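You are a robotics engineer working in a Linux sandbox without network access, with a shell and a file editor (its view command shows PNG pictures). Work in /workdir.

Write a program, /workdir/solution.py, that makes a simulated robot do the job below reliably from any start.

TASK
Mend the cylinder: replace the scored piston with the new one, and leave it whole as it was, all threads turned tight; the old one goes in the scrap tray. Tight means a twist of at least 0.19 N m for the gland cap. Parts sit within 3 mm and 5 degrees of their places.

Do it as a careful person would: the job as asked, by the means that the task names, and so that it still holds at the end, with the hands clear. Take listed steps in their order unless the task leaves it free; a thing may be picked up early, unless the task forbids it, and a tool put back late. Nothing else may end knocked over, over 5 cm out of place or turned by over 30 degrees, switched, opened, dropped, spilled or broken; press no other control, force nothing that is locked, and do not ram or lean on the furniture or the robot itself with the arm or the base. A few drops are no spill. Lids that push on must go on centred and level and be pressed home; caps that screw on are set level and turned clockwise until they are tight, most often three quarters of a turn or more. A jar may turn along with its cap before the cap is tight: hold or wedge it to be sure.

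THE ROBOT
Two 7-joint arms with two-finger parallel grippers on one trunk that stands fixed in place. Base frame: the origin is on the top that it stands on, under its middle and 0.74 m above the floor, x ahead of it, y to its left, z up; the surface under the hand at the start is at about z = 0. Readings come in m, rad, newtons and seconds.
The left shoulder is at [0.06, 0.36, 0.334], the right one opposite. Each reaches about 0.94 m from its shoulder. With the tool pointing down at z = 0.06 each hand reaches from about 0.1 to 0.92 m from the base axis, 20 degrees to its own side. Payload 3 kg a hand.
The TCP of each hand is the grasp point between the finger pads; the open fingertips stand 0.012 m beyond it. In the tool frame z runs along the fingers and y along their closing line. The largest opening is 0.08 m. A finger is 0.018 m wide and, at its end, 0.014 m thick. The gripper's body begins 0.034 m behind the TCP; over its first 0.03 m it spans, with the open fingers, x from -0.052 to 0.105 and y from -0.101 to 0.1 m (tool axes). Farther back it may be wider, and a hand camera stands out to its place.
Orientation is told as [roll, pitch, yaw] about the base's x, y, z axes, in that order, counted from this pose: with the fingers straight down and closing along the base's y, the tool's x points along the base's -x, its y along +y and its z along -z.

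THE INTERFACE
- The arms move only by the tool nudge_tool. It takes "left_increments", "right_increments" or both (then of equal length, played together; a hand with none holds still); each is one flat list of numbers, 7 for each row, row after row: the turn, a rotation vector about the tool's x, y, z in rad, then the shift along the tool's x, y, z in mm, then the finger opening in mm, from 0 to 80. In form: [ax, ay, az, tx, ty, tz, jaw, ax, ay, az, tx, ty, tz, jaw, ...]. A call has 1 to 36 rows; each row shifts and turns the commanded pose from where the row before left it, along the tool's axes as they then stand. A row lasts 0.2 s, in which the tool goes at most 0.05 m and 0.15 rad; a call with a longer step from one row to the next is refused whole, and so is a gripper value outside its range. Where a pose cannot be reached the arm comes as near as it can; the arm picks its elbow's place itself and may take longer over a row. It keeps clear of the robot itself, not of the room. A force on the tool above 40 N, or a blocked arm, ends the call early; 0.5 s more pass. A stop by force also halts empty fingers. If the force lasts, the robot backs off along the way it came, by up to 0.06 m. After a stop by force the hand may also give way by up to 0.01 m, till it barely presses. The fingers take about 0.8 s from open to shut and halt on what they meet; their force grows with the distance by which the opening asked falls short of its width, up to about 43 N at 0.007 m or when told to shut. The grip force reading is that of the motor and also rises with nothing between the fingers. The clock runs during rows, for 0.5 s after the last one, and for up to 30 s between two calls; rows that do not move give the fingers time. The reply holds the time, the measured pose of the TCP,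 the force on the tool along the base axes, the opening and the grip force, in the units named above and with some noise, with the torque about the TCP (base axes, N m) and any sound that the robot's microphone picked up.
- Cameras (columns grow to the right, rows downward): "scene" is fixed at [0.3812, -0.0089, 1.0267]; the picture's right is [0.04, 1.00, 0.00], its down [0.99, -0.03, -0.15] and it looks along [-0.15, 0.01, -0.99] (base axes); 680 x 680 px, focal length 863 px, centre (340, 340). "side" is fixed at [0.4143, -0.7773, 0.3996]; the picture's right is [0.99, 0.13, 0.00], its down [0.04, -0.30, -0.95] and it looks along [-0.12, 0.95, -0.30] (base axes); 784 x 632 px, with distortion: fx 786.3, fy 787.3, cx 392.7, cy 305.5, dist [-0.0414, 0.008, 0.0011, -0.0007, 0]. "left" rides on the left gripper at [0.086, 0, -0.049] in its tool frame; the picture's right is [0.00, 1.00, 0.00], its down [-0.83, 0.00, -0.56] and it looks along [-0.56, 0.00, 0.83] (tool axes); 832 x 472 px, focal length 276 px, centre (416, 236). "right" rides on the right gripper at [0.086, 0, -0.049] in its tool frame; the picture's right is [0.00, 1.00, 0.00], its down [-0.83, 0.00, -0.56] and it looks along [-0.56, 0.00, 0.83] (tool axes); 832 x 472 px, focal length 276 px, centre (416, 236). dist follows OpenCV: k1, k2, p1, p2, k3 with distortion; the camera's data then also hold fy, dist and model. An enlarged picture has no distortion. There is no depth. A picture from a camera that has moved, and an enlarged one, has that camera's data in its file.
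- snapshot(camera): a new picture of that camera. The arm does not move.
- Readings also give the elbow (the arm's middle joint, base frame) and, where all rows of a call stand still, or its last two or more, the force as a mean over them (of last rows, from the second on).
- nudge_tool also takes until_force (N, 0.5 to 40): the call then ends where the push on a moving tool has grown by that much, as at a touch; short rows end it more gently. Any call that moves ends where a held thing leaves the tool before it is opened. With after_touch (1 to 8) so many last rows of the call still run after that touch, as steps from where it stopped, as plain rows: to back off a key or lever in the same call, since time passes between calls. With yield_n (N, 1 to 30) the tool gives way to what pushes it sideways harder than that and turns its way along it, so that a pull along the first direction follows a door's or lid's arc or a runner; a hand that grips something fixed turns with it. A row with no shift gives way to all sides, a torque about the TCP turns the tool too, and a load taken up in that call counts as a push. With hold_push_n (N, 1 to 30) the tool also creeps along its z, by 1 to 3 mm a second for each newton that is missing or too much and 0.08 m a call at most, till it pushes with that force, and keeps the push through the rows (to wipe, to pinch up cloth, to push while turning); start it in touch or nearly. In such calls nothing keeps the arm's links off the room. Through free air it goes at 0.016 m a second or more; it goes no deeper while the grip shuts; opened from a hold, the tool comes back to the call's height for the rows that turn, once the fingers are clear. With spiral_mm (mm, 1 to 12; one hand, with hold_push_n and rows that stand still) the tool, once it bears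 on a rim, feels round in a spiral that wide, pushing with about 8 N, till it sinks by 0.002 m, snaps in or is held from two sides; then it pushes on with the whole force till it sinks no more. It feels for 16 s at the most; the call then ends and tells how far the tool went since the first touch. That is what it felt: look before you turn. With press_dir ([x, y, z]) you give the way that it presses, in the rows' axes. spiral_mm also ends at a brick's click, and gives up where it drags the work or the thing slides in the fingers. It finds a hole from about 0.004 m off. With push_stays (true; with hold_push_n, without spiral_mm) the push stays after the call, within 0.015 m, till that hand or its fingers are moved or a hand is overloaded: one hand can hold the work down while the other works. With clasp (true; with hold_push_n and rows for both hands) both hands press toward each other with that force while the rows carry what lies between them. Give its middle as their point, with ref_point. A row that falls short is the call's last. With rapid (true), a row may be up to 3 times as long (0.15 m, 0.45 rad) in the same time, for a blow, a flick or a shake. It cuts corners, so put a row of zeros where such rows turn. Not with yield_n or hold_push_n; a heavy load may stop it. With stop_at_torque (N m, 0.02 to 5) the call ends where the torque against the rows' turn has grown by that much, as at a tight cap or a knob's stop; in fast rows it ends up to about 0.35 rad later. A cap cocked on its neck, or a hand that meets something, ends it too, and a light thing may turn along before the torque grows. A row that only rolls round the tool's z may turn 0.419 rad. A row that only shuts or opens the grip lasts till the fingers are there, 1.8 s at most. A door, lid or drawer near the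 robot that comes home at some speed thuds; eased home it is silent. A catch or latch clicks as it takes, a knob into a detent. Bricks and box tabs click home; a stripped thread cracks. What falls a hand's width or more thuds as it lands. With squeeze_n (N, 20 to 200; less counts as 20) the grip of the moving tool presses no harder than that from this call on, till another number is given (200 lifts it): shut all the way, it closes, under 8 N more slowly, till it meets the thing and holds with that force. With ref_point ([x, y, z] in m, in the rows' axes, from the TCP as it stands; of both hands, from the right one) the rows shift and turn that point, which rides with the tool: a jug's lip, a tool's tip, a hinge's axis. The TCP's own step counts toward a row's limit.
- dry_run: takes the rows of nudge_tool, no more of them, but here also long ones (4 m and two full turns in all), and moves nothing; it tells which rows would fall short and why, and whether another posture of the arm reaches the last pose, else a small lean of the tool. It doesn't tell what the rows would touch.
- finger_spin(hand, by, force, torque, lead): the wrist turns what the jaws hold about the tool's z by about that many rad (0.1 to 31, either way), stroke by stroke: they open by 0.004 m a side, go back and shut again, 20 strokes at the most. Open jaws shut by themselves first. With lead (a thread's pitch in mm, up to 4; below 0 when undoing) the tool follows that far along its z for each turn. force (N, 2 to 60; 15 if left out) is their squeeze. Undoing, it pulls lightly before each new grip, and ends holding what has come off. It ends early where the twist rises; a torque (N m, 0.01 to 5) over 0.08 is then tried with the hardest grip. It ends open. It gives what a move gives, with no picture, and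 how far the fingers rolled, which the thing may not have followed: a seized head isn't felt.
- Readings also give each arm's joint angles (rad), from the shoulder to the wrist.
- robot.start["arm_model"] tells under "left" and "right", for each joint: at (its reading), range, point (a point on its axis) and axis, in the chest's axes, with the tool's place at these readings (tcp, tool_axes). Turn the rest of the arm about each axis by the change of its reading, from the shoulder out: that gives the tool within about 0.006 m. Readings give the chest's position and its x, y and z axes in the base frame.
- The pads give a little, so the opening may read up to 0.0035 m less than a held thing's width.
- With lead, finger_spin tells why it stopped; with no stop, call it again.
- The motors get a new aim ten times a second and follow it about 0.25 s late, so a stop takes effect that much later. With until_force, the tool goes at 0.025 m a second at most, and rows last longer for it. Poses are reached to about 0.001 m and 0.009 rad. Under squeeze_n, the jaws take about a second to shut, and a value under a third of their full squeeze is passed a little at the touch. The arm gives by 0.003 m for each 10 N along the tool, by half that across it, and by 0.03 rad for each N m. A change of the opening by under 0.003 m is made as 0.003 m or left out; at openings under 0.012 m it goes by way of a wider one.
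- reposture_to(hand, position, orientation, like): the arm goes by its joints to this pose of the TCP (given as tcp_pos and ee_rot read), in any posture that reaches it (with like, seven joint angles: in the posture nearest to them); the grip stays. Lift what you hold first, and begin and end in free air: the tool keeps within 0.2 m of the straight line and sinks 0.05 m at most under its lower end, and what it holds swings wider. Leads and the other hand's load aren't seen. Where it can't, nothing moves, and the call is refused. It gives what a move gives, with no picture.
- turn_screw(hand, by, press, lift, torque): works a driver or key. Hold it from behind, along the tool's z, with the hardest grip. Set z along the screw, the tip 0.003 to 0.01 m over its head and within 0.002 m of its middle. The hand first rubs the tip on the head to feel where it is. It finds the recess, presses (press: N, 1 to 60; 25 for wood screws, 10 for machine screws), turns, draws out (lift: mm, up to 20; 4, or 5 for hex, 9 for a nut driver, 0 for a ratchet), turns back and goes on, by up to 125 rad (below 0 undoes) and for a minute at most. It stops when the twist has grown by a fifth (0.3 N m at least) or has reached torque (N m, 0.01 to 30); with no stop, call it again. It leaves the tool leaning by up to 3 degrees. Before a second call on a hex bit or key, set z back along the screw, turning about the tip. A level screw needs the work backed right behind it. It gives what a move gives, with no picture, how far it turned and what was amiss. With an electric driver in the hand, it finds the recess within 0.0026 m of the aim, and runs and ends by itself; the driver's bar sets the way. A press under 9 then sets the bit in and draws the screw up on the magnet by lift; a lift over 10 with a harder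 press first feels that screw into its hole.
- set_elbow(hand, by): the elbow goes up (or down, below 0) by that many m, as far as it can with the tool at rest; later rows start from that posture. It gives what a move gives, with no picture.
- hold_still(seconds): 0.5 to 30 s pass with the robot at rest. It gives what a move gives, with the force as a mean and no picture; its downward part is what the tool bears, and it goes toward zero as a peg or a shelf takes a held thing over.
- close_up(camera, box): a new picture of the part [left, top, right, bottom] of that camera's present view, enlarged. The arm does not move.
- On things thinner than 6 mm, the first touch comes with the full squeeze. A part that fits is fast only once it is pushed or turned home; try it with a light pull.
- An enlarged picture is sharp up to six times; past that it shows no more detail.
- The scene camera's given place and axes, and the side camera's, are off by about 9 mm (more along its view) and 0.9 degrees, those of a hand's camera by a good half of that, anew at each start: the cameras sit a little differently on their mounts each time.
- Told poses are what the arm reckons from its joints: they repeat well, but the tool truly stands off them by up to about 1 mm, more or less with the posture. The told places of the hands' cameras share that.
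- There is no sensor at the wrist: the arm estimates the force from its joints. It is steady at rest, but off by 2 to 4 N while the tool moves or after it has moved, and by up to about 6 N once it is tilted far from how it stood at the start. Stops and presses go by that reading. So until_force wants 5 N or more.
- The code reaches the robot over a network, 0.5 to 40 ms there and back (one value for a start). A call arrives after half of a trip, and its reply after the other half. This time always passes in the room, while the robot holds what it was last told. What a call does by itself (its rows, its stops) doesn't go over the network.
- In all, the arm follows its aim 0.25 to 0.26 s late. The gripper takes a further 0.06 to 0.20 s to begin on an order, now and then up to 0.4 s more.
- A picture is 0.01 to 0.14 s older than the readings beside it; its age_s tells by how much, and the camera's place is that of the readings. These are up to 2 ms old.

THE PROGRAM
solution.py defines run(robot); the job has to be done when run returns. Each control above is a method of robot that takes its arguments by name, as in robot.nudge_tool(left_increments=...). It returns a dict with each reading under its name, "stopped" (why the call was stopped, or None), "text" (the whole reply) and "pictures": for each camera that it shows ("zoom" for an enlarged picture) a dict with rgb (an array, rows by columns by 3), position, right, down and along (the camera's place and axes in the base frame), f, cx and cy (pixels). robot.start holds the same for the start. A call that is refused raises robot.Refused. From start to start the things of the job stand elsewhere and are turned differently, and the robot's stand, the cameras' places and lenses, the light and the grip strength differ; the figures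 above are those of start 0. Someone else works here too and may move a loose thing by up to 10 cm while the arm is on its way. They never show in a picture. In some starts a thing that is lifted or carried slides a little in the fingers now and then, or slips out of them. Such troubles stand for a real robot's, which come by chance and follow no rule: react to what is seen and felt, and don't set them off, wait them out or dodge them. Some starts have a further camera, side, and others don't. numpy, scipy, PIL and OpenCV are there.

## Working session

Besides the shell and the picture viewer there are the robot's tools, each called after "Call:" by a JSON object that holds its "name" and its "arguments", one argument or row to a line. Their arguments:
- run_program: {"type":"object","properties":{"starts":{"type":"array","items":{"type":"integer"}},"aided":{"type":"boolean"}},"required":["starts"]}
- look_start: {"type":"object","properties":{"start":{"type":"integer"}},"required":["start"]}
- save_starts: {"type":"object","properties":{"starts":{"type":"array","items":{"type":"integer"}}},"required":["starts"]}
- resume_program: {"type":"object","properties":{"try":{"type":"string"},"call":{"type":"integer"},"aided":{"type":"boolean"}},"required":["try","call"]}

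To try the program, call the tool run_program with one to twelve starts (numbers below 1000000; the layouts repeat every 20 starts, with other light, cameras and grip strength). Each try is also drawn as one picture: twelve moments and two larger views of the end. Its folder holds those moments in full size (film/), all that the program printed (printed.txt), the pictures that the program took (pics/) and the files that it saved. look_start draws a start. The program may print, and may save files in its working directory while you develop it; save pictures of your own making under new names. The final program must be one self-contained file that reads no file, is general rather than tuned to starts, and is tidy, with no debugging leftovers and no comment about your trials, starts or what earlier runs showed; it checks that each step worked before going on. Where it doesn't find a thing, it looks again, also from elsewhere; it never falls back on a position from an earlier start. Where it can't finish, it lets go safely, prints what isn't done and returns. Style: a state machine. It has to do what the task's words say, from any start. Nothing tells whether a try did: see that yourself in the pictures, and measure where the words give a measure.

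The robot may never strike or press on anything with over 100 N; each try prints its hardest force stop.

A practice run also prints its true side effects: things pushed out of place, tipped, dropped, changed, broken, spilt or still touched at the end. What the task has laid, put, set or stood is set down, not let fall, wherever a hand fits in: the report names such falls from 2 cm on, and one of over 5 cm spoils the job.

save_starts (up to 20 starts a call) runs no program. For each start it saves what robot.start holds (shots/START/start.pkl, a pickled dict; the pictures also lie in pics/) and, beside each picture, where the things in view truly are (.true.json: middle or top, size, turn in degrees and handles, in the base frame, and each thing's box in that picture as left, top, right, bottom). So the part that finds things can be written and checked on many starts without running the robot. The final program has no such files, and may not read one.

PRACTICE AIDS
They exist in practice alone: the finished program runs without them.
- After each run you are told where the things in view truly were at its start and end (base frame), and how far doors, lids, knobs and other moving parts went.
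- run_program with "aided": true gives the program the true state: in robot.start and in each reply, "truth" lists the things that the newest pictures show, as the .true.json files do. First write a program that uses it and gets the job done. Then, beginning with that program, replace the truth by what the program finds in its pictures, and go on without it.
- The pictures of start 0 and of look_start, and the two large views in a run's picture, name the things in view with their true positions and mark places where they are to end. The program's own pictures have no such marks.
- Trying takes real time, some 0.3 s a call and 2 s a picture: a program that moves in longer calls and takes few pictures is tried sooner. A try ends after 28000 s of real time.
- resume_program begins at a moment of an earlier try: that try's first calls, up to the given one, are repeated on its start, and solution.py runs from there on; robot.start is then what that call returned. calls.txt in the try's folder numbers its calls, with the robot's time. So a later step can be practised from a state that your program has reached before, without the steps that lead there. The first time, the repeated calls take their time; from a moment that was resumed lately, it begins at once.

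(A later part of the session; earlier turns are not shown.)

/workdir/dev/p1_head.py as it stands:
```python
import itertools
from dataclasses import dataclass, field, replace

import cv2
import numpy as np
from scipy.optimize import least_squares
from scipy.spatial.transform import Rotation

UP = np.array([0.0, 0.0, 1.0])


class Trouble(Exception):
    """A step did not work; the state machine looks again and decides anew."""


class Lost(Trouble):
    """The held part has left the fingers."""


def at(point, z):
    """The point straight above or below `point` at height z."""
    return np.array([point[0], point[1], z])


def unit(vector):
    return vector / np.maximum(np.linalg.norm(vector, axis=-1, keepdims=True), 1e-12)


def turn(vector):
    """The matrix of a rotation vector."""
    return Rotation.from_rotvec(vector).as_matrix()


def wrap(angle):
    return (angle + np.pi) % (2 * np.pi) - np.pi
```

```bash
cd /workdir && cat dev/p3_room.py dev/dbg.py dev/e6.py dev/mock.py
```

```text
# ---------------------------------------------------------------- room for the hand

def hand_boxes(jaw):
    """The fingers, the gripper's body, the camera and the wrist, as corner pairs in the tool frame."""
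    half = jaw / 2 + 0.02
    return np.array([[[-0.011, -half, -0.034], [0.011, half, 0.012]],
                     [[-0.052, -0.103, -0.11], [0.035, 0.103, -0.034]],
                     [[0.03, -0.035, -0.11], [0.108, 0.035, -0.034]],
                     [[-0.07, -0.07, -0.17], [0.07, 0.07, -0.11]],
                     [[-0.11, -0.11, -0.3], [0.11, 0.11, -0.17]]])


def clearance(pose, jaw, obstacles):
    """The least distance from the hand to the obstacle points and, fingers aside, to the table."""
    boxes, axes = hand_boxes(jaw), pose.axes
    local = ((obstacles - pose.pos) @ axes)[:, None, :]
    outside = np.maximum(boxes[:, 0] - local, local - boxes[:, 1])
    distance = np.linalg.norm(np.maximum(outside, 0), axis=2) + np.minimum(outside.max(axis=2), 0)
    lowest = pose.pos[2] + (boxes[1:] * axes[2]).min(axis=1).sum(axis=1).min()
    return min(distance.min(), lowest + 0.015)


def across(axis):
    """Two unit vectors at right angles to an axis and to each other."""
    first = unit(np.cross(axis, [1.0, 0, 0] if abs(axis[0]) < 0.8 else [0, 1.0, 0]))
    return first, np.cross(axis, first)


def tube_points(foot, axis, radius, low, high, spacing=0.012):
    """Points all round a cylinder."""
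    first, second = across(axis)
    angles = np.linspace(0, 2 * np.pi, max(6, int(2 * np.pi * radius / spacing)), endpoint=False)
    ring = radius * (np.outer(np.cos(angles), first) + np.outer(np.sin(angles), second))
    heights = np.linspace(low, high, 2 + int((high - low) / spacing))
    return (foot + ring[None] + heights[:, None, None] * axis).reshape(-1, 3)


def sheet_points(corner, first, second, spacing=0.015):
    """Points all over a parallelogram."""
    a, b = (np.linspace(0, 1, 2 + int(np.linalg.norm(edge) / spacing)) for edge in (first, second))
    return (corner + a[:, None, None] * first + b[None, :, None] * second).reshape(-1, 3)


import pickle
np.set_printoptions(precision=4, suppress=True, linewidth=200)
class Spy:
    """development wrapper: logs calls to log.txt, keeps pictures and truth"""
    def __init__(s, robot):
        s.r, s.start, s.Refused, s.n, s.seen, s.pics = robot, robot.start, robot.Refused, 0, {}, 0
        s.last = dict(robot.start); s.f = open("log.txt", "w"); s.tag = ""
    def log(s, *a): print(*a, file=s.f, flush=True)
    def truth(s, name):
        return s.seen[name][3]
    def watch(s, r):
        p = np.array(s.last["left_tcp_pos"]); R = Rotation.from_euler("xyz", s.last["left_ee_rot"]).as_matrix() @ FINGERS_DOWN
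        for t in r.get("truth", []):
            if "centre" not in t: continue
            w = np.array(t["centre"]); rel = R.T @ (w - p); o = s.seen.get(t["name"])
            if o is not None and ((np.linalg.norm(w - o[0]) > 0.003 and np.linalg.norm(rel - o[1]) > 0.003) or abs(t["tilt"] - o[2]) > 2):
                s.log("   !!!", t["name"], "world", o[0], "->", w, "rel", o[1].round(3), "->", rel.round(3), "tilt", t["tilt"], "yaw", t["yaw"])
            s.seen[t["name"]] = (w, rel, t["tilt"], t)
    def __getattr__(s, name):
        fn = getattr(s.r, name)
        def call(**kw):
            r = fn(**kw); s.n += 1; s.last.update(r)
            h = kw.get("hand") or ("right" if "right_increments" in kw and "left_increments" not in kw else "left")
            o = {k: (np.round(v, 2).tolist() if isinstance(v, list) else v) for k, v in kw.items() if "incr" not in k}
            if name in ("snapshot", "close_up"):
                cam = list(r["pictures"].values())[0]
                pickle.dump(dict(cam=cam, pos=s.last["left_tcp_pos"], rot=s.last["left_ee_rot"], opening=s.last["left_opening"], truth=r.get("truth"), tag=s.tag), open(f"v{s.n:03d}_{s.tag}.pkl", "wb"))
                s.log(s.n, name, o)
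            elif "t" in r:
                extra = [l for l in r["text"].split("\n") if not l.startswith(("left", "right", "chest", "t:", "stopped"))]
                s.log(s.n, h[0], name.replace("nudge_tool", ""), o or "", "t", r["t"], r[h+"_tcp_pos"], r[h+"_ee_rot"], "F", r[h+"_wrist_force"], "Tz", r[h+"_torque"][2], "op", r[h+"_opening"], r[h+"_gripper_force"], "q7", r[h+"_joint angles"][6],
                      (r["stopped"] or "").replace("the force on the tool changed by as much as was asked; the commanded pose now lies on the row's line, as far along as the tool got", "TOUCH"), extra or "")
            else: s.log(s.n, name, r["text"][:150])
            s.watch(r)
            return r
        return call


SURVEY = Pose(np.array([0.315, -0.03, 0.345]), 0.0, np.array([0.3, 0.0]))
def look(robot, L, tag, P=None, half=0.05):
    robot.tag = tag
    if P is None: return robot.snapshot(camera="left")
    p = L.pose; R = p.axes
    d = np.asarray(P) - (p.pos + R @ [0.086, 0, -0.049]); z = d @ R @ [-0.5612, 0, 0.8277]
    u, v, r = 416 + 275.6*(d @ R[:, 1])/z, 236 + 275.6*(d @ R @ [-0.8277, 0, -0.5612])/z, 275.6*half/z
    return robot.close_up(camera="left", box=[max(0, int(u-r)), max(0, int(v-r)), min(832, int(u+r)), min(472, int(v+r))])
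def run(robot):
    robot = Spy(robot); robot.watch(robot.start); rd = dict(robot.start)
    L, R = Hand(robot, "left", rd), Hand(robot, "right", rd)
    try: job(robot, L, R)
    except Trouble as e:
        print("TROUBLE", e); robot.log("TROUBLE", e)
        robot.hold_still(seconds=1.5)
        L.to(L.aim.height(0.3)).open(0.08).to(SURVEY).wait().go(); look(robot, L, "lost")
        for n in ("gland cap", "new piston", "scored piston"):
            t = robot.truth(n); print(n, t["centre"], t["tilt"], t["yaw"])
def job(robot, L, R):
    tr = lambda n: at(robot.truth(n)["centre"], 0)
    def obstacles(skip=""):
        C = at(robot.C, 0); o = [tube_points(C, UP, 0.04, 0, 0.095), tube_points(C, UP, 0.007, 0.09, 0.12), tube_points(C, UP, 0.065, 0, 0.035), tube_points(C, UP, 0.09, 0, 0.015)]
        for n in ("new piston", "scored piston"):
            if n != skip: o += [tube_points(tr(n), UP, 0.018, 0, 0.024), tube_points(tr(n), UP, 0.007, 0, 0.098)]
        for n, (a, b, z0, z1, d) in {"scrap tray": (0.08, 0.06, 0.035, 0.035, 0.12), "leaflet": (0.21, 0.0965, 0, 0.265, 0.134)}.items():
            y = np.radians(robot.truth(n)["yaw"]); u = np.array([np.cos(y), np.sin(y), 0]); v = np.cross(UP, u)
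            o.append(sheet_points(tr(n) - a*u - b*v + z0*UP, 2*a*u, d*v + (z1-z0)*UP))
        return np.vstack(o)
    def choose(cands, jaw, obs, hover):
        cs = sorted(((c + 60*max(0, 0.025 - clearance(p, jaw, obs)), i, p) for i, (c, p) in enumerate(cands)))
        for c, _, p in cs[:25]:
            if L.reaches(p.height(hover), p): robot.log("chosen", c, p, clearance(p, jaw, obs)); return p
        raise Trouble("no pose")
    def yaws(P): lo, hi = L.yaw_range(P); return np.arange(np.ceil(lo/0.3927), hi/0.3927)*0.3927
    R.to(R.aim.height(max(R.aim.pos[2], 0.34))).to(Pose(np.array([0.45, -0.6, 0.4]), -0.5)).go()
    L.to(L.aim.height(max(L.aim.pos[2], 0.34))).to(SURVEY).wait().go(); look(robot, L, "survey")
    C = robot.C = tr("gland cap"); look(robot, L, "c", at(C, 0.1))
    L.to(Pose(at(C, 0.21))).wait().go(); look(robot, L, "c", at(C, 0.1))
    lo, hi = L.yaw_range()
    for y, z in ((-np.pi, 0.21), (lo + np.pi, 0.145), (lo, 0.145)):
        L.to(Pose(at(C, z), L.aim.yaw)).roll(y).wait().go(); look(robot, L, "c", at(C, 0.1))
    L.jaw = 0.068; L.to(Pose(at(C, 0.090), lo), 0.025).go(); L.shut().go(free=False)
    lead = 0.0015/(2*np.pi)
    for k in range(5):
        L.roll(hi, (hi - lo)*lead).go(free=False)
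        if k >= 3 and not L.feel(L.aim.shifted(0.008*UP), 10): break
        L.open(0.064).to(Pose(at(C, 0.090 + 0.001*(k+1)), hi)).roll(lo).shut().go(free=False)
    L.to(L.aim.height(0.148), 0.015).wait().go(); look(robot, L, "capheld", L.aim.pos, 0.04)
    obs = obstacles(); cands = []
    for r in (0.15, 0.18, 0.22):
        for a in np.arange(0, 6.28, 0.35):
            S = C + r*np.array([np.cos(a), np.sin(a), 0])
            if S[0] < 0.17 or np.hypot(*(S - L.shoulder)[:2]) < 0.3 or np.hypot(*(S - R.shoulder)[:2]) < 0.26 or np.linalg.norm((obs - S)[:, :2], axis=1).min() < 0.05: continue
            cands += [(10*r + 0.1*abs(y - L.aim.yaw), Pose(at(S, 0.015), y)) for y in yaws(S)]
    spot = choose(cands, 0.08, obs, 0.15)
    L.to(spot.height(0.148)).go(); L.to(spot.height(0.035)).go(); L.feel(spot.height(0.012), 6)
    L.open(0.075).to(spot.height(0.15)).open(0.04).to(Pose(at(C, 0.15))).wait().go(); look(robot, L, "old", at(C, 0.1))
    L.to(Pose(at(C, 0.104)), 0.02).shut().go(free=False)
    L.to(L.aim.height(0.185), 0.015).wait().go(); look(robot, L, "oldheld", at(C, 0.14), 0.06); look(robot, L, "t0")
    T = tr("scrap tray"); L.to(Pose(at(T, 0.185))).wait().go(); look(robot, L, "t1"); T = tr("scrap tray")
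    L.to(Pose(at(T, 0.105))).go(); L.feel(L.aim.height(0.075), 6)
    L.open(0.05).to(L.aim.height(0.18)).open(0.08).to(SURVEY).wait().go(); look(robot, L, "survey2")
    for k in range(3):
        P = tr("new piston"); obs = obstacles("new piston")
        cands = [(abs(t)*4 + 0.1*abs(y), Pose(at(P, 0.077), y, t*np.array([np.cos(y), np.sin(y)]))) for y in yaws(P) for t in (0, 0.25, -0.25, 0.45, -0.45)]
        g = choose(cands, 0.04, obs, 0.2)
        L.to(g.height(0.2)).to(g.height(0.125)).wait().go(); look(robot, L, "new", at(P, 0.05), 0.065)
        if np.linalg.norm(tr("new piston") - P) < 0.003: break
        look(robot, L, "moved")
    L.jaw = 0.04; L.to(g, 0.02).shut().go(free=False)
    L.to(g.height(0.187), 0.025).wait().go(); look(robot, L, "newheld", at(P, 0.14), 0.06)
    L.to(replace(g, pos=at(C, 0.187))).wait().go(); look(robot, L, "newover", at(C, 0.14), 0.06)
    L.feel(L.aim.height(0.098), 8)
    if L.aim.pos[2] > 0.125: L.spiral(0.004)
    L.open(0.05).to(L.aim.height(0.15)).to(Pose(at(C, 0.15), g.yaw)).wait().go(); look(robot, L, "newin", at(C, 0.1))
    for k in range(3):
        S = tr("gland cap"); g = choose([(0.1*abs(y - L.aim.yaw), Pose(at(S, 0.015), y)) for y in yaws(S)], 0.08, obstacles(), 0.15)
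        L.open(0.08).to(g.height(0.15)).to(g.height(0.07)).wait().go(); look(robot, L, "cap", at(S, 0.02))
        if np.linalg.norm(tr("gland cap") - S) < 0.003: break
        L.to(g.height(0.15))
    L.to(g, 0.02).shut().go(free=False)
    L.to(g.height(0.148), 0.03).go(); L.to(Pose(at(C, 0.148), g.yaw)).roll(hi).wait().go(); look(robot, L, "capheld", L.aim.pos, 0.04)
    L.feel(L.aim.height(0.088), 8)
    if L.aim.pos[2] > 0.096: L.spiral(0.004)
    L.open(0.064).to(L.aim.height(0.145)).wait().go(); look(robot, L, "capon", at(C, 0.1))
"""kinematic stand-in to catch programming errors before a real run"""
import pickle, json, sys, os, numpy as np, importlib.util, tempfile
from scipy.spatial.transform import Rotation as Rot
R0 = np.diag([-1.0, 1, -1])
class Refused(Exception): pass
class Mock:
    Refused = Refused
    def __init__(s, n):
        s.start = pickle.load(open(f"/workdir/shots/{n}/start.pkl", "rb"))
        s.start["truth"] = json.load(open(f"/workdir/shots/{n}/pics/000_scene.true.json"))["things"]
        for t in json.load(open(f"/workdir/shots/{n}/pics/000_left.true.json"))["things"]: s.start["truth"].append(t)
        s.st = {k: v for k, v in s.start.items() if k not in ("pictures", "arm_model")}
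        s.R = {h: Rot.from_euler("xyz", s.st[h+"_ee_rot"]).as_matrix() @ R0 for h in ("left", "right")}; s.yaw = dict(left=0, right=0)
    def nudge_tool(s, **kw):
        for h in ("left", "right"):
            if h+"_increments" not in kw: continue
            rows = np.array(kw[h+"_increments"]).reshape(-1, 7); assert 1 <= len(rows) <= 36
            p = np.array(s.st[h+"_tcp_pos"])
            for r in rows:
                roll = np.abs(r[:2]).max() < 1e-5 and np.linalg.norm(r[3:6]) < 1
                assert np.linalg.norm(r[3:6]) <= 50 and np.linalg.norm(r[:3]) <= (0.419 if roll else 0.15) and 0 <= r[6] <= 80, r
                p = p + s.R[h] @ r[3:6]/1000; s.R[h] = s.R[h] @ Rot.from_rotvec(r[:3]).as_matrix(); s.yaw[h] -= r[2]
            s.st[h+"_tcp_pos"] = list(p); s.st[h+"_ee_rot"] = list(Rot.from_matrix(s.R[h] @ R0).as_euler("xyz")); s.st[h+"_opening"] = rows[-1][6]/1000
            s.st[h+"_joint angles"] = [0]*6 + [(s.yaw[h] - np.arctan2(p[1] - (0.36 if h == "left" else -0.36), p[0] - 0.06))*(1 if h == "left" else -1)]
            s.st["t"] += 0.5 + 0.2*len(rows)
        return dict(s.st, pictures={})
    def hold_still(s, **kw): return dict(s.st, pictures={})
    def dry_run(s, **kw): return dict(stopped=None, text="every row is in reach")
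    def snapshot(s, camera): return dict(stopped=None, text="", pictures={camera: s.start["pictures"][camera]}, truth=s.st["truth"])
    def close_up(s, camera, box):
        assert box[2] > box[0] and box[3] > box[1], box
        return dict(stopped=None, text="", pictures={"zoom": s.start["pictures"][camera]}, truth=s.st["truth"])
if __name__ == "__main__":
    spec = importlib.util.spec_from_file_location("sol", "/workdir/solution.py"); m = importlib.util.module_from_spec(spec); sys.modules["sol"] = m; spec.loader.exec_module(m)
    os.chdir(tempfile.mkdtemp())
    for n in sys.argv[1:]:
        r = Mock(int(n)); m.run(r); print(n, "t", round(r.st["t"])); os.system("grep chosen log.txt")
```

```bash
cd /workdir && cat dev/p1_head.py dev/p2_motion.py dev/p3_room.py dev/dbg.py dev/e6.py > solution.py && python3 dev/mock.py 0
```

```text
chosen 1.5374040935372968 Pose(pos=array([ 0.1711, -0.0976,  0.015 ]), yaw=np.float64(0.3927), lean=array([0., 0.])) 0.02930323413764012
chosen 0.0 Pose(pos=array([ 0.381, -0.172,  0.077]), yaw=np.float64(0.0), lean=array([0., 0.])) 0.054807245505161285
chosen 3.773333370455774 Pose(pos=array([0.285, 0.   , 0.015]), yaw=np.float64(0.0), lean=array([0., 0.])) -0.03788888888888889
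0 t 82
```

Call:
{"name": "run_program", "arguments": {
  "starts": [2,7,8,9,10,11,12,13,14,15,16,17],
  "aided": true
}}

```text
start 2: the program ran to its end; ended at 85 s after 48 calls; force stops 0; side effects: none; picture: runs/009_start2/film.png
truly, at the start (base frame, m): new piston middle [0.226, -0.187, 0.047], turned -146.0 degrees; gland cap middle [0.285, 0.0, 0.087], turned -90.0 degrees; scored piston middle [0.285, 0.0, 0.073], turned -90.0 degrees; scrap tray top [0.32, 0.22, 0.004], turned -90.0 degrees; leaflet middle [0.557, -0.1, 0.133], turned -107.0 degrees
truly, at the end (base frame, m): new piston middle [0.226, -0.189, 0.047], turned -147.0 degrees; gland cap middle [0.378, -0.155, 0.013], turned -75.0 degrees; scored piston middle [0.319, 0.219, 0.051], turned -90.0 degrees; scrap tray top [0.32, 0.22, 0.004], turned -90.0 degrees; leaflet middle [0.557, -0.1, 0.133], turned -107.0 degrees; scrap tray middle [0.32, 0.22, 0.018], turned -90.0 degrees
TROUBLE left hand: stopped in row 4 (left hand): the held thing left the tool; the commanded pose is now the measured one
gland cap [0.378, -0.155, 0.013] 0 -75.0
new piston [0.226, -0.189, 0.047] 0 -147.0
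scored piston [0.319, 0.219, 0.051] 0 -90.0

start 7: the program ran to its end; ended at 66 s after 35 calls; force stops 0; side effects: none; picture: runs/009_start7/film.png
truly, at the start (base frame, m): new piston middle [0.313, -0.177, 0.047], turned 158.0 degrees; gland cap middle [0.335, -0.05, 0.087], turned -90.0 degrees; scored piston middle [0.335, -0.05, 0.073], turned -90.0 degrees; scrap tray top [0.37, 0.17, 0.004], turned -90.0 degrees; leaflet middle [0.644, 0.017, 0.133], turned -92.0 degrees; scrap tray middle [0.37, 0.17, 0.018], turned -90.0 degrees
truly, at the end (base frame, m): new piston middle [0.313, -0.177, 0.047], turned 158.0 degrees; gland cap middle [0.185, -0.052, 0.013], turned -24.0 degrees; scored piston middle [0.335, -0.05, 0.073], turned -90.0 degrees; scrap tray top [0.37, 0.17, 0.004], turned -90.0 degrees; scrap tray middle [0.37, 0.17, 0.018], turned -90.0 degrees; leaflet middle [0.644, 0.017, 0.133], turned -92.0 degrees
TROUBLE left hand: stopped in row 5 (left hand): the held thing left the tool; the commanded pose is now the measured one
gland cap [0.185, -0.052, 0.013] 0 -24.0
new piston [0.313, -0.177, 0.047] 0 158.0
scored piston [0.335, -0.05, 0.073] 0 -90.0

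start 8: the program ran to its end; ended at 69 s after 40 calls; force stops 0; side effects: cc piston old was dropped, not set down; picture: runs/009_start8/film.png
truly, at the start (base frame, m): new piston middle [0.373, -0.07, 0.047], turned 2.0 degrees; gland cap middle [0.285, 0.05, 0.087], turned -90.0 degrees; scored piston middle [0.285, 0.05, 0.073], turned -90.0 degrees; scrap tray top [0.32, 0.27, 0.004], turned -90.0 degrees; leaflet middle [0.556, 0.114, 0.133], turned -90.0 degrees; scrap tray middle [0.32, 0.27, 0.018], turned -90.0 degrees
truly, at the end (base frame, m): new piston middle [0.373, -0.07, 0.047], turned 2.0 degrees; gland cap middle [0.171, -0.048, 0.013], turned -39.0 degrees; scored piston middle [0.32, 0.271, 0.051], turned -90.0 degrees; scrap tray top [0.32, 0.27, 0.004], turned -90.0 degrees; leaflet middle [0.556, 0.114, 0.133], turned -90.0 degrees
TROUBLE left hand: the arm fell short
gland cap [0.171, -0.048, 0.013] 0 -39.0
new piston [0.373, -0.07, 0.047] 0 2.0
scored piston [0.32, 0.271, 0.051] 0 -90.0

start 9: the program ran to its end; ended at 107 s after 61 calls; force stops 0; side effects: none; picture: runs/009_start9/film.png
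truly, at the start (base frame, m): new piston middle [0.363, -0.161, 0.047], turned 96.0 degrees; gland cap middle [0.335, -0.05, 0.087], turned -90.0 degrees; scored piston middle [0.335, -0.05, 0.073], turned -90.0 degrees; scrap tray top [0.37, 0.17, 0.004], turned -90.0 degrees; leaflet middle [0.593, -0.168, 0.133], turned -93.0 degrees; scrap tray middle [0.37, 0.17, 0.018], turned -90.0 degrees
truly, at the end (base frame, m): new piston middle [0.335, -0.05, 0.073], turned 96.0 degrees; gland cap middle [0.335, -0.05, 0.092], turned 44.0 degrees; scored piston middle [0.37, 0.17, 0.051], turned -90.0 degrees; scrap tray top [0.37, 0.17, 0.004], turned -90.0 degrees; scrap tray middle [0.37, 0.17, 0.018], turned -90.0 degrees; leaflet middle [0.593, -0.168, 0.133], turned -93.0 degrees

start 10: the program ran to its end; ended at 66 s after 35 calls; force stops 0; side effects: none; picture: runs/009_start10/film.png
truly, at the start (base frame, m): new piston middle [0.415, -0.124, 0.047], turned 164.0 degrees; gland cap middle [0.335, -0.05, 0.087], turned -90.0 degrees; scored piston middle [0.335, -0.05, 0.073], turned -90.0 degrees; scrap tray top [0.37, 0.17, 0.004], turned -90.0 degrees; leaflet middle [0.594, 0.007, 0.133], turned -83.0 degrees; scrap tray middle [0.37, 0.17, 0.018], turned -90.0 degrees
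truly, at the end (base frame, m): new piston middle [0.415, -0.124, 0.047], turned 164.0 degrees; gland cap middle [0.185, -0.052, 0.013], turned -25.0 degrees; scored piston middle [0.335, -0.05, 0.073], turned -92.0 degrees; scrap tray top [0.37, 0.17, 0.004], turned -90.0 degrees; leaflet middle [0.594, 0.007, 0.133], turned -83.0 degrees; scrap tray middle [0.37, 0.17, 0.018], turned -90.0 degrees
TROUBLE left hand: stopped in row 6 (left hand): the held thing left the tool; the commanded pose is now the measured one
gland cap [0.185, -0.052, 0.013] 0 -25.0
new piston [0.415, -0.124, 0.047] 0 164.0
scored piston [0.335, -0.05, 0.073] 0 -92.0

start 11: the program ran to its end; ended at 96 s after 61 calls; force stops 0; side effects: none; picture: runs/009_start11/film.png
truly, at the start (base frame, m): new piston middle [0.38, -0.256, 0.047], turned -132.0 degrees; gland cap middle [0.285, -0.1, 0.087], turned -90.0 degrees; scored piston middle [0.285, -0.1, 0.073], turned -90.0 degrees; scrap tray top [0.32, 0.12, 0.004], turned -90.0 degrees; leaflet middle [0.576, -0.061, 0.133], turned -103.0 degrees; scrap tray middle [0.32, 0.12, 0.018], turned -90.0 degrees
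truly, at the end (base frame, m): new piston middle [0.285, -0.1, 0.073], turned -131.0 degrees; gland cap middle [0.285, -0.1, 0.092], turned 0.0 degrees; scored piston middle [0.319, 0.121, 0.051], turned -90.0 degrees; scrap tray top [0.32, 0.12, 0.004], turned -90.0 degrees; scrap tray middle [0.32, 0.12, 0.018], turned -90.0 degrees; leaflet middle [0.576, -0.061, 0.133], turned -103.0 degrees

start 12: the program ran to its end; ended at 104 s after 60 calls; force stops 0; side effects: none; picture: runs/009_start12/film.png
truly, at the start (base frame, m): new piston middle [0.446, -0.182, 0.047], turned 90.0 degrees; gland cap middle [0.335, -0.05, 0.087], turned -90.0 degrees; scored piston middle [0.335, -0.05, 0.073], turned -90.0 degrees; scrap tray top [0.37, 0.17, 0.004], turned -90.0 degrees; leaflet middle [0.631, -0.156, 0.133], turned -97.0 degrees; scrap tray middle [0.37, 0.17, 0.018], turned -90.0 degrees
truly, at the end (base frame, m): new piston middle [0.335, -0.05, 0.073], turned 91.0 degrees; gland cap middle [0.185, -0.072, 0.013], turned -23.0 degrees; scored piston middle [0.37, 0.17, 0.051], turned -90.0 degrees; scrap tray top [0.37, 0.17, 0.004], turned -90.0 degrees; scrap tray middle [0.37, 0.17, 0.018], turned -90.0 degrees; leaflet middle [0.631, -0.156, 0.133], turned -97.0 degrees
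TROUBLE left hand: stopped in row 5 (left hand): the held thing left the tool; the commanded pose is now the measured one
gland cap [0.185, -0.072, 0.013] 0 -23.0
new piston [0.335, -0.05, 0.073] 0 91.0
scored piston [0.37, 0.17, 0.051] 0 -90.0

start 13: the program ran to its end; ended at 102 s after 64 calls; force stops 0; side effects: none; picture: runs/009_start13/film.png
truly, at the start (base frame, m): new piston middle [0.23, -0.202, 0.047], turned 123.0 degrees; gland cap middle [0.335, -0.05, 0.087], turned -90.0 degrees; scored piston middle [0.335, -0.05, 0.073], turned -90.0 degrees; scrap tray top [0.37, 0.17, 0.004], turned -90.0 degrees; leaflet middle [0.513, -0.179, 0.133], turned -92.0 degrees; scrap tray middle [0.37, 0.17, 0.018], turned -90.0 degrees
truly, at the end (base frame, m): new piston middle [0.335, -0.05, 0.073], turned 124.0 degrees; gland cap middle [0.335, -0.05, 0.092], turned 24.0 degrees; scored piston middle [0.37, 0.17, 0.051], turned -91.0 degrees; scrap tray top [0.37, 0.17, 0.004], turned -90.0 degrees; leaflet middle [0.513, -0.179, 0.133], turned -92.0 degrees; scrap tray middle [0.37, 0.17, 0.018], turned -90.0 degrees

start 14: the program ran to its end; ended at 108 s after 61 calls; force stops 0; side effects: none; picture: runs/009_start14/film.png
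truly, at the start (base frame, m): new piston middle [0.249, -0.195, 0.047], turned 17.0 degrees; gland cap middle [0.235, -0.1, 0.087], turned -90.0 degrees; scored piston middle [0.235, -0.1, 0.073], turned -90.0 degrees; scrap tray top [0.27, 0.12, 0.004], turned -90.0 degrees; leaflet middle [0.521, -0.02, 0.133], turned -83.0 degrees; scrap tray middle [0.27, 0.12, 0.018], turned -90.0 degrees
truly, at the end (base frame, m): new piston middle [0.235, -0.1, 0.073], turned 16.0 degrees; gland cap middle [0.235, -0.1, 0.092], turned -91.0 degrees; scored piston middle [0.269, 0.12, 0.051], turned -90.0 degrees; scrap tray top [0.27, 0.12, 0.004], turned -90.0 degrees; scrap tray middle [0.27, 0.12, 0.018], turned -90.0 degrees; leaflet middle [0.521, -0.02, 0.133], turned -83.0 degrees

start 15: the program ran to its end; ended at 103 s after 67 calls; force stops 0; side effects: none; picture: runs/009_start15/film.png
truly, at the start (base frame, m): new piston middle [0.406, -0.198, 0.047], turned 57.0 degrees; gland cap middle [0.335, -0.05, 0.087], turned -90.0 degrees; scored piston middle [0.335, -0.05, 0.073], turned -90.0 degrees; scrap tray top [0.37, 0.17, 0.004], turned -90.0 degrees; leaflet middle [0.639, 0.047, 0.133], turned -103.0 degrees; scrap tray middle [0.37, 0.17, 0.018], turned -90.0 degrees
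truly, at the end (base frame, m): new piston middle [0.335, -0.05, 0.073], turned 56.0 degrees; gland cap middle [0.335, -0.05, 0.092], turned 66.0 degrees; scored piston middle [0.37, 0.169, 0.051], turned -90.0 degrees; scrap tray top [0.37, 0.17, 0.004], turned -90.0 degrees; scrap tray middle [0.37, 0.17, 0.018], turned -90.0 degrees; leaflet middle [0.639, 0.047, 0.133], turned -103.0 degrees

start 16: the program ran to its end; ended at 107 s after 61 calls; force stops 0; side effects: none; picture: runs/009_start16/film.png
truly, at the start (base frame, m): new piston middle [0.364, -0.177, 0.047], turned 0.0 degrees; gland cap middle [0.335, -0.05, 0.087], turned -90.0 degrees; scored piston middle [0.335, -0.05, 0.073], turned -90.0 degrees; scrap tray top [0.37, 0.17, 0.004], turned -90.0 degrees; leaflet middle [0.626, 0.064, 0.133], turned -87.0 degrees; scrap tray middle [0.37, 0.17, 0.018], turned -90.0 degrees
truly, at the end (base frame, m): new piston middle [0.335, -0.05, 0.073], turned 0.0 degrees; gland cap middle [0.335, -0.05, 0.092], turned 44.0 degrees; scored piston middle [0.371, 0.169, 0.051], turned -90.0 degrees; scrap tray top [0.37, 0.17, 0.004], turned -90.0 degrees; scrap tray middle [0.37, 0.17, 0.018], turned -90.0 degrees; leaflet middle [0.626, 0.064, 0.133], turned -87.0 degrees

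start 17: the program ran to its end; ended at 106 s after 59 calls; force stops 0; side effects: none; picture: runs/009_start17/film.png
truly, at the start (base frame, m): new piston middle [0.36, -0.187, 0.047], turned 54.0 degrees; gland cap middle [0.335, -0.05, 0.087], turned -90.0 degrees; scored piston middle [0.335, -0.05, 0.073], turned -90.0 degrees; scrap tray top [0.37, 0.17, 0.004], turned -90.0 degrees; leaflet middle [0.643, -0.144, 0.133], turned -79.0 degrees; scrap tray middle [0.37, 0.17, 0.018], turned -90.0 degrees
truly, at the end (base frame, m): new piston middle [0.335, -0.05, 0.073], turned 55.0 degrees; gland cap middle [0.187, -0.049, 0.013], turned -31.0 degrees; scored piston middle [0.37, 0.169, 0.051], turned -90.0 degrees; scrap tray top [0.37, 0.17, 0.004], turned -90.0 degrees; scrap tray middle [0.37, 0.17, 0.018], turned -90.0 degrees; leaflet middle [0.643, -0.144, 0.133], turned -79.0 degrees
TROUBLE left hand: stopped in row 4 (left hand): the held thing left the tool; the commanded pose is now the measured one
gland cap [0.187, -0.049, 0.013] 0 -31.0
new piston [0.335, -0.05, 0.073] 0 55.0
scored piston [0.37, 0.169, 0.051] 0 -90.0
```

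```bash
cd /workdir && for s in 2 7 8 10 12 17; do echo "=== $s"; tail -12 runs/009_start$s/log.txt | cut -c1-330; done; echo; grep -H '!!!' runs/009_start*/log.txt | cut -c1-220
```

```text
=== 2
39 l   t 73.6 [0.3147, -0.0311, 0.3454] [0.002, 0.295, 0.0] F [2.4, -0.1, 0.8] Tz -0.14 op 0.0799 0.1 q7 0.892  
40 snapshot {'camera': 'left'}
41 dry_run every row is in reach
chosen 0.0 Pose(pos=array([ 0.226, -0.187,  0.077]), yaw=np.float64(0.0), lean=array([0., 0.])) 0.047339201514178496
42 l   t 76.1 [0.2256, -0.1872, 0.1253] [0.002, 0.0, 0.003] F [1.1, -1.1, -0.4] Tz -0.12 op 0.0799 0.0 q7 1.122  
43 close_up {'camera': 'left', 'box': [297, 120, 534, 357]}
44 l   t 78.2 [0.2262, -0.1871, 0.077] [0.004, 0.0, -0.003] F [1.8, 1.1, 0.0] Tz -0.04 op 0.0138 20.9 q7 1.079  
45 l   t 79.5 [0.2257, -0.1871, 0.158] [0.002, 0.0, -0.005] F [0.8, 0.1, 1.8] Tz -0.29 op 0.0 16.9 q7 1.15 stopped in row 4 (left hand): the held thing left the tool; the commanded pose is now the measured one 
TROUBLE left hand: stopped in row 4 (left hand): the held thing left the tool; the commanded pose is now the measured one
46 l hold_still {'seconds': 1.5} t 81.5 [0.2258, -0.187, 0.1576] [0.004, 0.0, -0.005] F [0.7, 0.3, 1.2] Tz -0.21 op 0.0 16.4 q7 1.15  
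47 l   t 85.0 [0.315, -0.0289, 0.345] [-0.004, 0.3, 0.004] F [1.5, -0.5, 0.0] Tz -0.26 op 0.0797 0.0 q7 0.892  
48 snapshot {'camera': 'left'}
=== 7
chosen 1.5388058617499585 Pose(pos=array([ 0.185 , -0.0513,  0.015 ]), yaw=np.float64(0.3927), lean=array([0., 0.])) 0.02625895078393922
26 l   t 50.6 [0.1848, -0.0511, 0.1486] [0.002, 0.001, 0.393] F [-0.3, -0.1, -1.5] Tz 0.1 op 0.0543 27.6 q7 1.667  
27 l   t 51.7 [0.1846, -0.052, 0.0353] [0.0, 0.002, 0.394] F [0.4, 0.7, -0.2] Tz 0.1 op 0.0543 27.6 q7 1.52  
28 l  {'until_force': 6} t 53.5 [0.1851, -0.0513, 0.0153] [0.0, 0.0, 0.394] F [0.1, 2.2, -0.7] Tz 0.22 op 0.0543 28.3 q7 1.499 stopped in row 5 (left hand): TOUCH 
29 l   t 57.2 [0.3353, -0.05, 0.1504] [0.0, 0.002, 0.004] F [-0.6, 1.8, -0.5] Tz 0.1 op 0.0405 0.0 q7 0.922  
30 close_up {'camera': 'left', 'box': [310, 162, 521, 373]}
31 l   t 59.3 [0.3354, -0.0501, 0.1041] [0.0, 0.0, 0.004] F [1.0, 1.7, 0.0] Tz 0.23 op 0.0141 28.1 q7 0.85  
32 l   t 60.6 [0.3351, -0.0501, 0.16] [-0.002, 0.0, 0.004] F [-0.2, -0.1, -1.3] Tz 0.06 op 0.0 19.6 q7 0.927 stopped in row 5 (left hand): the held thing left the tool; the commanded pose is now the measured one 
TROUBLE left hand: stopped in row 5 (left hand): the held thing left the tool; the commanded pose is now the measured one
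33 l hold_still {'seconds': 1.5} t 62.6 [0.335, -0.05, 0.1599] [-0.002, 0.0, 0.004] F [-0.1, -0.1, -1.3] Tz 0.08 op 0.0 19.9 q7 0.927  
34 l   t 65.5 [0.3147, -0.0302, 0.3459] [-0.007, 0.299, 0.002] F [-1.5, 0.1, -0.1] Tz -0.01 op 0.0795 0.1 q7 0.86  
35 snapshot {'camera': 'left'}
=== 8
31 l   t 58.6 [0.2855, 0.0499, 0.104] [0.002, -0.004, 0.0] F [-1.3, 0.0, -1.7] Tz 0.08 op 0.0141 44.3 q7 0.916  
32 l   t 60.5 [0.2853, 0.0506, 0.1849] [0.0, -0.004, 0.0] F [-0.6, 1.3, -3.6] Tz 0.12 op 0.0141 44.4 q7 1.1  
33 close_up {'camera': 'left', 'box': [283, 144, 546, 407]}
34 snapshot {'camera': 'left'}
35 l   t 62.5 [0.3203, 0.2699, 0.1847] [0.0, 0.002, -0.002] F [-1.4, -0.5, -3.2] Tz 0.08 op 0.0141 43.7 q7 0.894  
36 snapshot {'camera': 'left'}
37 l   t 63.2 [0.3202, 0.2694, 0.15] [0.0, 0.0, -0.002] F [-1.2, 1.3, -2.2] Tz -0.03 op 0.0141 44.3 q7 0.991  
TROUBLE left hand: the arm fell short
38 l hold_still {'seconds': 1.5} t 65.2 [0.3202, 0.2697, 0.1496] [0.0, 0.002, -0.002] F [-2.6, 1.4, -2.7] Tz 0.02 op 0.0141 44.1 q7 0.991  
39 l   t 69.3 [0.315, -0.0301, 0.3451] [-0.002, 0.3, -0.002] F [-1.2, 2.2, -0.7] Tz 0.3 op 0.0802 0.0 q7 0.962  ['heard: thud']
   !!! scored piston world [0.32  0.269 0.119] -> [0.32  0.271 0.051] rel [ 0.    -0.001  0.031] -> [-0.091  0.302  0.279] tilt 0 yaw -90.0
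40 snapshot {'camera': 'left'}
=== 10
chosen 1.5403443249998188 Pose(pos=array([ 0.185 , -0.0513,  0.015 ]), yaw=np.float64(0.3927), lean=array([0., 0.])) 0.02625895078393922
26 l   t 50.3 [0.1846, -0.0513, 0.1479] [-0.002, -0.005, 0.395] F [2.9, 0.1, -1.4] Tz 0.18 op 0.0542 26.8 q7 1.679  
27 l   t 51.4 [0.1842, -0.0515, 0.035] [0.002, -0.002, 0.394] F [1.2, 0.7, -0.4] Tz 0.17 op 0.0542 26.6 q7 1.452  
28 l  {'until_force': 6} t 53.1 [0.1847, -0.0516, 0.0158] [0.003, -0.002, 0.394] F [0.9, 0.0, 0.9] Tz 0.23 op 0.0542 26.8 q7 1.424 stopped in row 5 (left hand): TOUCH 
29 l   t 56.9 [0.3353, -0.0499, 0.1499] [0.0, -0.004, 0.0] F [-0.4, 0.6, 0.2] Tz 0.06 op 0.0403 0.0 q7 0.899  
30 close_up {'camera': 'left', 'box': [309, 162, 521, 374]}
31 l   t 59.0 [0.3351, -0.0502, 0.1035] [0.0, -0.004, 0.002] F [1.5, 1.0, 0.2] Tz 0.27 op 0.0139 27.2 q7 0.815  
32 l   t 60.6 [0.3359, -0.0503, 0.1768] [0.0, -0.005, 0.0] F [0.5, -0.4, -1.3] Tz 0.04 op 0.0 19.2 q7 0.934 stopped in row 6 (left hand): the held thing left the tool; the commanded pose is now the measured one 
TROUBLE left hand: stopped in row 6 (left hand): the held thing left the tool; the commanded pose is now the measured one
33 l hold_still {'seconds': 1.5} t 62.6 [0.336, -0.0503, 0.1767] [0.0, -0.004, 0.002] F [0.3, -0.5, -1.4] Tz 0.06 op 0.0 19.4 q7 0.934  
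34 l   t 65.5 [0.3151, -0.0305, 0.3453] [0.0, 0.3, -0.002] F [0.6, 1.5, -1.5] Tz 0.09 op 0.0798 0.1 q7 0.871  
35 snapshot {'camera': 'left'}
=== 12
52 close_up {'camera': 'left', 'box': [310, 162, 521, 374]}
53 dry_run every row is in reach
chosen 4.5015000006252135e-05 Pose(pos=array([ 0.185, -0.052,  0.015]), yaw=np.float64(0.0), lean=array([0., 0.])) 0.034940043992846934
54 l   t 93.9 [0.1846, -0.0523, 0.07] [-0.002, -0.001, -0.003] F [-0.3, -0.6, 0.1] Tz 0.05 op 0.08 0.1 q7 1.136  
55 close_up {'camera': 'left', 'box': [311, 163, 522, 375]}
56 l   t 96.6 [0.1852, -0.0523, 0.0149] [-0.002, -0.001, 0.005] F [-0.1, -0.6, 0.1] Tz 0.01 op 0.0545 31.0 q7 1.061  
57 l   t 98.2 [0.1846, -0.0515, 0.1469] [0.0, -0.005, 0.005] F [-0.8, 0.0, 0.7] Tz 0.08 op 0.0033 0.1 q7 1.292 stopped in row 5 (left hand): the held thing left the tool; the commanded pose is now the measured one 
   !!! gland cap world [ 0.185 -0.053  0.013] -> [ 0.185 -0.072  0.013] rel [ 0.    -0.001  0.002] -> [ 0.    -0.021  0.134] tilt 0 yaw -23.0
TROUBLE left hand: stopped in row 5 (left hand): the held thing left the tool; the commanded pose is now the measured one
58 l hold_still {'seconds': 1.5} t 100.2 [0.1847, -0.0517, 0.147] [-0.002, -0.005, 0.007] F [-0.9, -0.1, 0.6] Tz 0.06 op 0.0 24.1 q7 1.29  
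59 l   t 103.5 [0.3151, -0.0296, 0.3453] [-0.004, 0.3, -0.003] F [-0.8, -1.4, -0.6] Tz 0.07 op 0.0798 0.2 q7 0.878  
60 snapshot {'camera': 'left'}
=== 17
51 close_up {'camera': 'left', 'box': [309, 162, 522, 374]}
52 dry_run every row is in reach
chosen 0.3534777796076938 Pose(pos=array([ 0.185, -0.052,  0.015]), yaw=np.float64(-0.3927), lean=array([0., 0.])) 0.025216000631539164
53 l   t 96.4 [0.1848, -0.0517, 0.0702] [0.002, 0.0, -0.389] F [-0.3, 1.3, 1.5] Tz 0.13 op 0.0797 0.0 q7 0.737  
54 close_up {'camera': 'left', 'box': [309, 163, 520, 374]}
55 l   t 99.1 [0.1849, -0.0524, 0.0146] [0.002, 0.0, -0.391] F [-0.1, 1.9, 1.8] Tz 0.06 op 0.0542 28.0 q7 0.649  
56 l   t 100.6 [0.1852, -0.0517, 0.1184] [-0.002, 0.0, -0.391] F [1.0, 0.9, 0.5] Tz -0.11 op 0.0 21.6 q7 0.831 stopped in row 4 (left hand): the held thing left the tool; the commanded pose is now the measured one 
   !!! gland cap world [ 0.185 -0.053  0.013] -> [ 0.187 -0.049  0.013] rel [-0.    -0.001  0.002] -> [-0.001  0.003  0.105] tilt 0 yaw -31.0
TROUBLE left hand: stopped in row 4 (left hand): the held thing left the tool; the commanded pose is now the measured one
57 l hold_still {'seconds': 1.5} t 102.6 [0.185, -0.0518, 0.1184] [-0.002, 0.0, -0.393] F [0.2, 0.4, 0.3] Tz -0.15 op 0.0 21.9 q7 0.831  
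58 l   t 106.3 [0.3148, -0.0299, 0.3452] [-0.002, 0.303, -0.004] F [-0.1, 0.9, -0.3] Tz 0.01 op 0.0797 0.1 q7 0.873  
59 snapshot {'camera': 'left'}

runs/009_start12/log.txt:   !!! gland cap world [ 0.185 -0.053  0.013] -> [ 0.185 -0.072  0.013] rel [ 0.    -0.001  0.002] -> [ 0.    -0.021  0.134] tilt 0 yaw -23.0
runs/009_start13/log.txt:   !!! gland cap world [ 0.185 -0.051  0.013] -> [ 0.187 -0.119  0.013] rel [ 0.151 -0.001  0.137] -> [-0.002 -0.068  0.057] tilt 0 yaw -21.0
runs/009_start15/log.txt:   !!! gland cap world [ 0.185 -0.051  0.013] -> [0.213 0.008 0.013] rel [ 0.138 -0.058  0.137] -> [-0.004  0.066  0.057] tilt 0 yaw -24.0
runs/009_start15/log.txt:   !!! gland cap world [0.213 0.008 0.013] -> [0.217 0.017 0.013] rel [-0.004  0.066  0.057] -> [-0.004  0.076  0.057] tilt 0 yaw -24.0
runs/009_start15/log.txt:   !!! gland cap world [0.217 0.017 0.013] -> [0.219 0.021 0.013] rel [-0.004  0.076  0.057] -> [-0.004  0.081  0.057] tilt 0 yaw -24.0
runs/009_start15/log.txt:   !!! gland cap world [0.219 0.021 0.013] -> [0.223 0.03  0.013] rel [-0.004  0.081  0.057] -> [0.005 0.014 0.057] tilt 0 yaw -24.0
runs/009_start17/log.txt:   !!! gland cap world [ 0.185 -0.053  0.013] -> [ 0.187 -0.049  0.013] rel [-0.    -0.001  0.002] -> [-0.001  0.003  0.105] tilt 0 yaw -31.0
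runs/009_start8/log.txt:   !!! scored piston world [0.32  0.269 0.119] -> [0.32  0.271 0.051] rel [ 0.    -0.001  0.031] -> [-0.091  0.302  0.279] tilt 0 yaw -90.0
```

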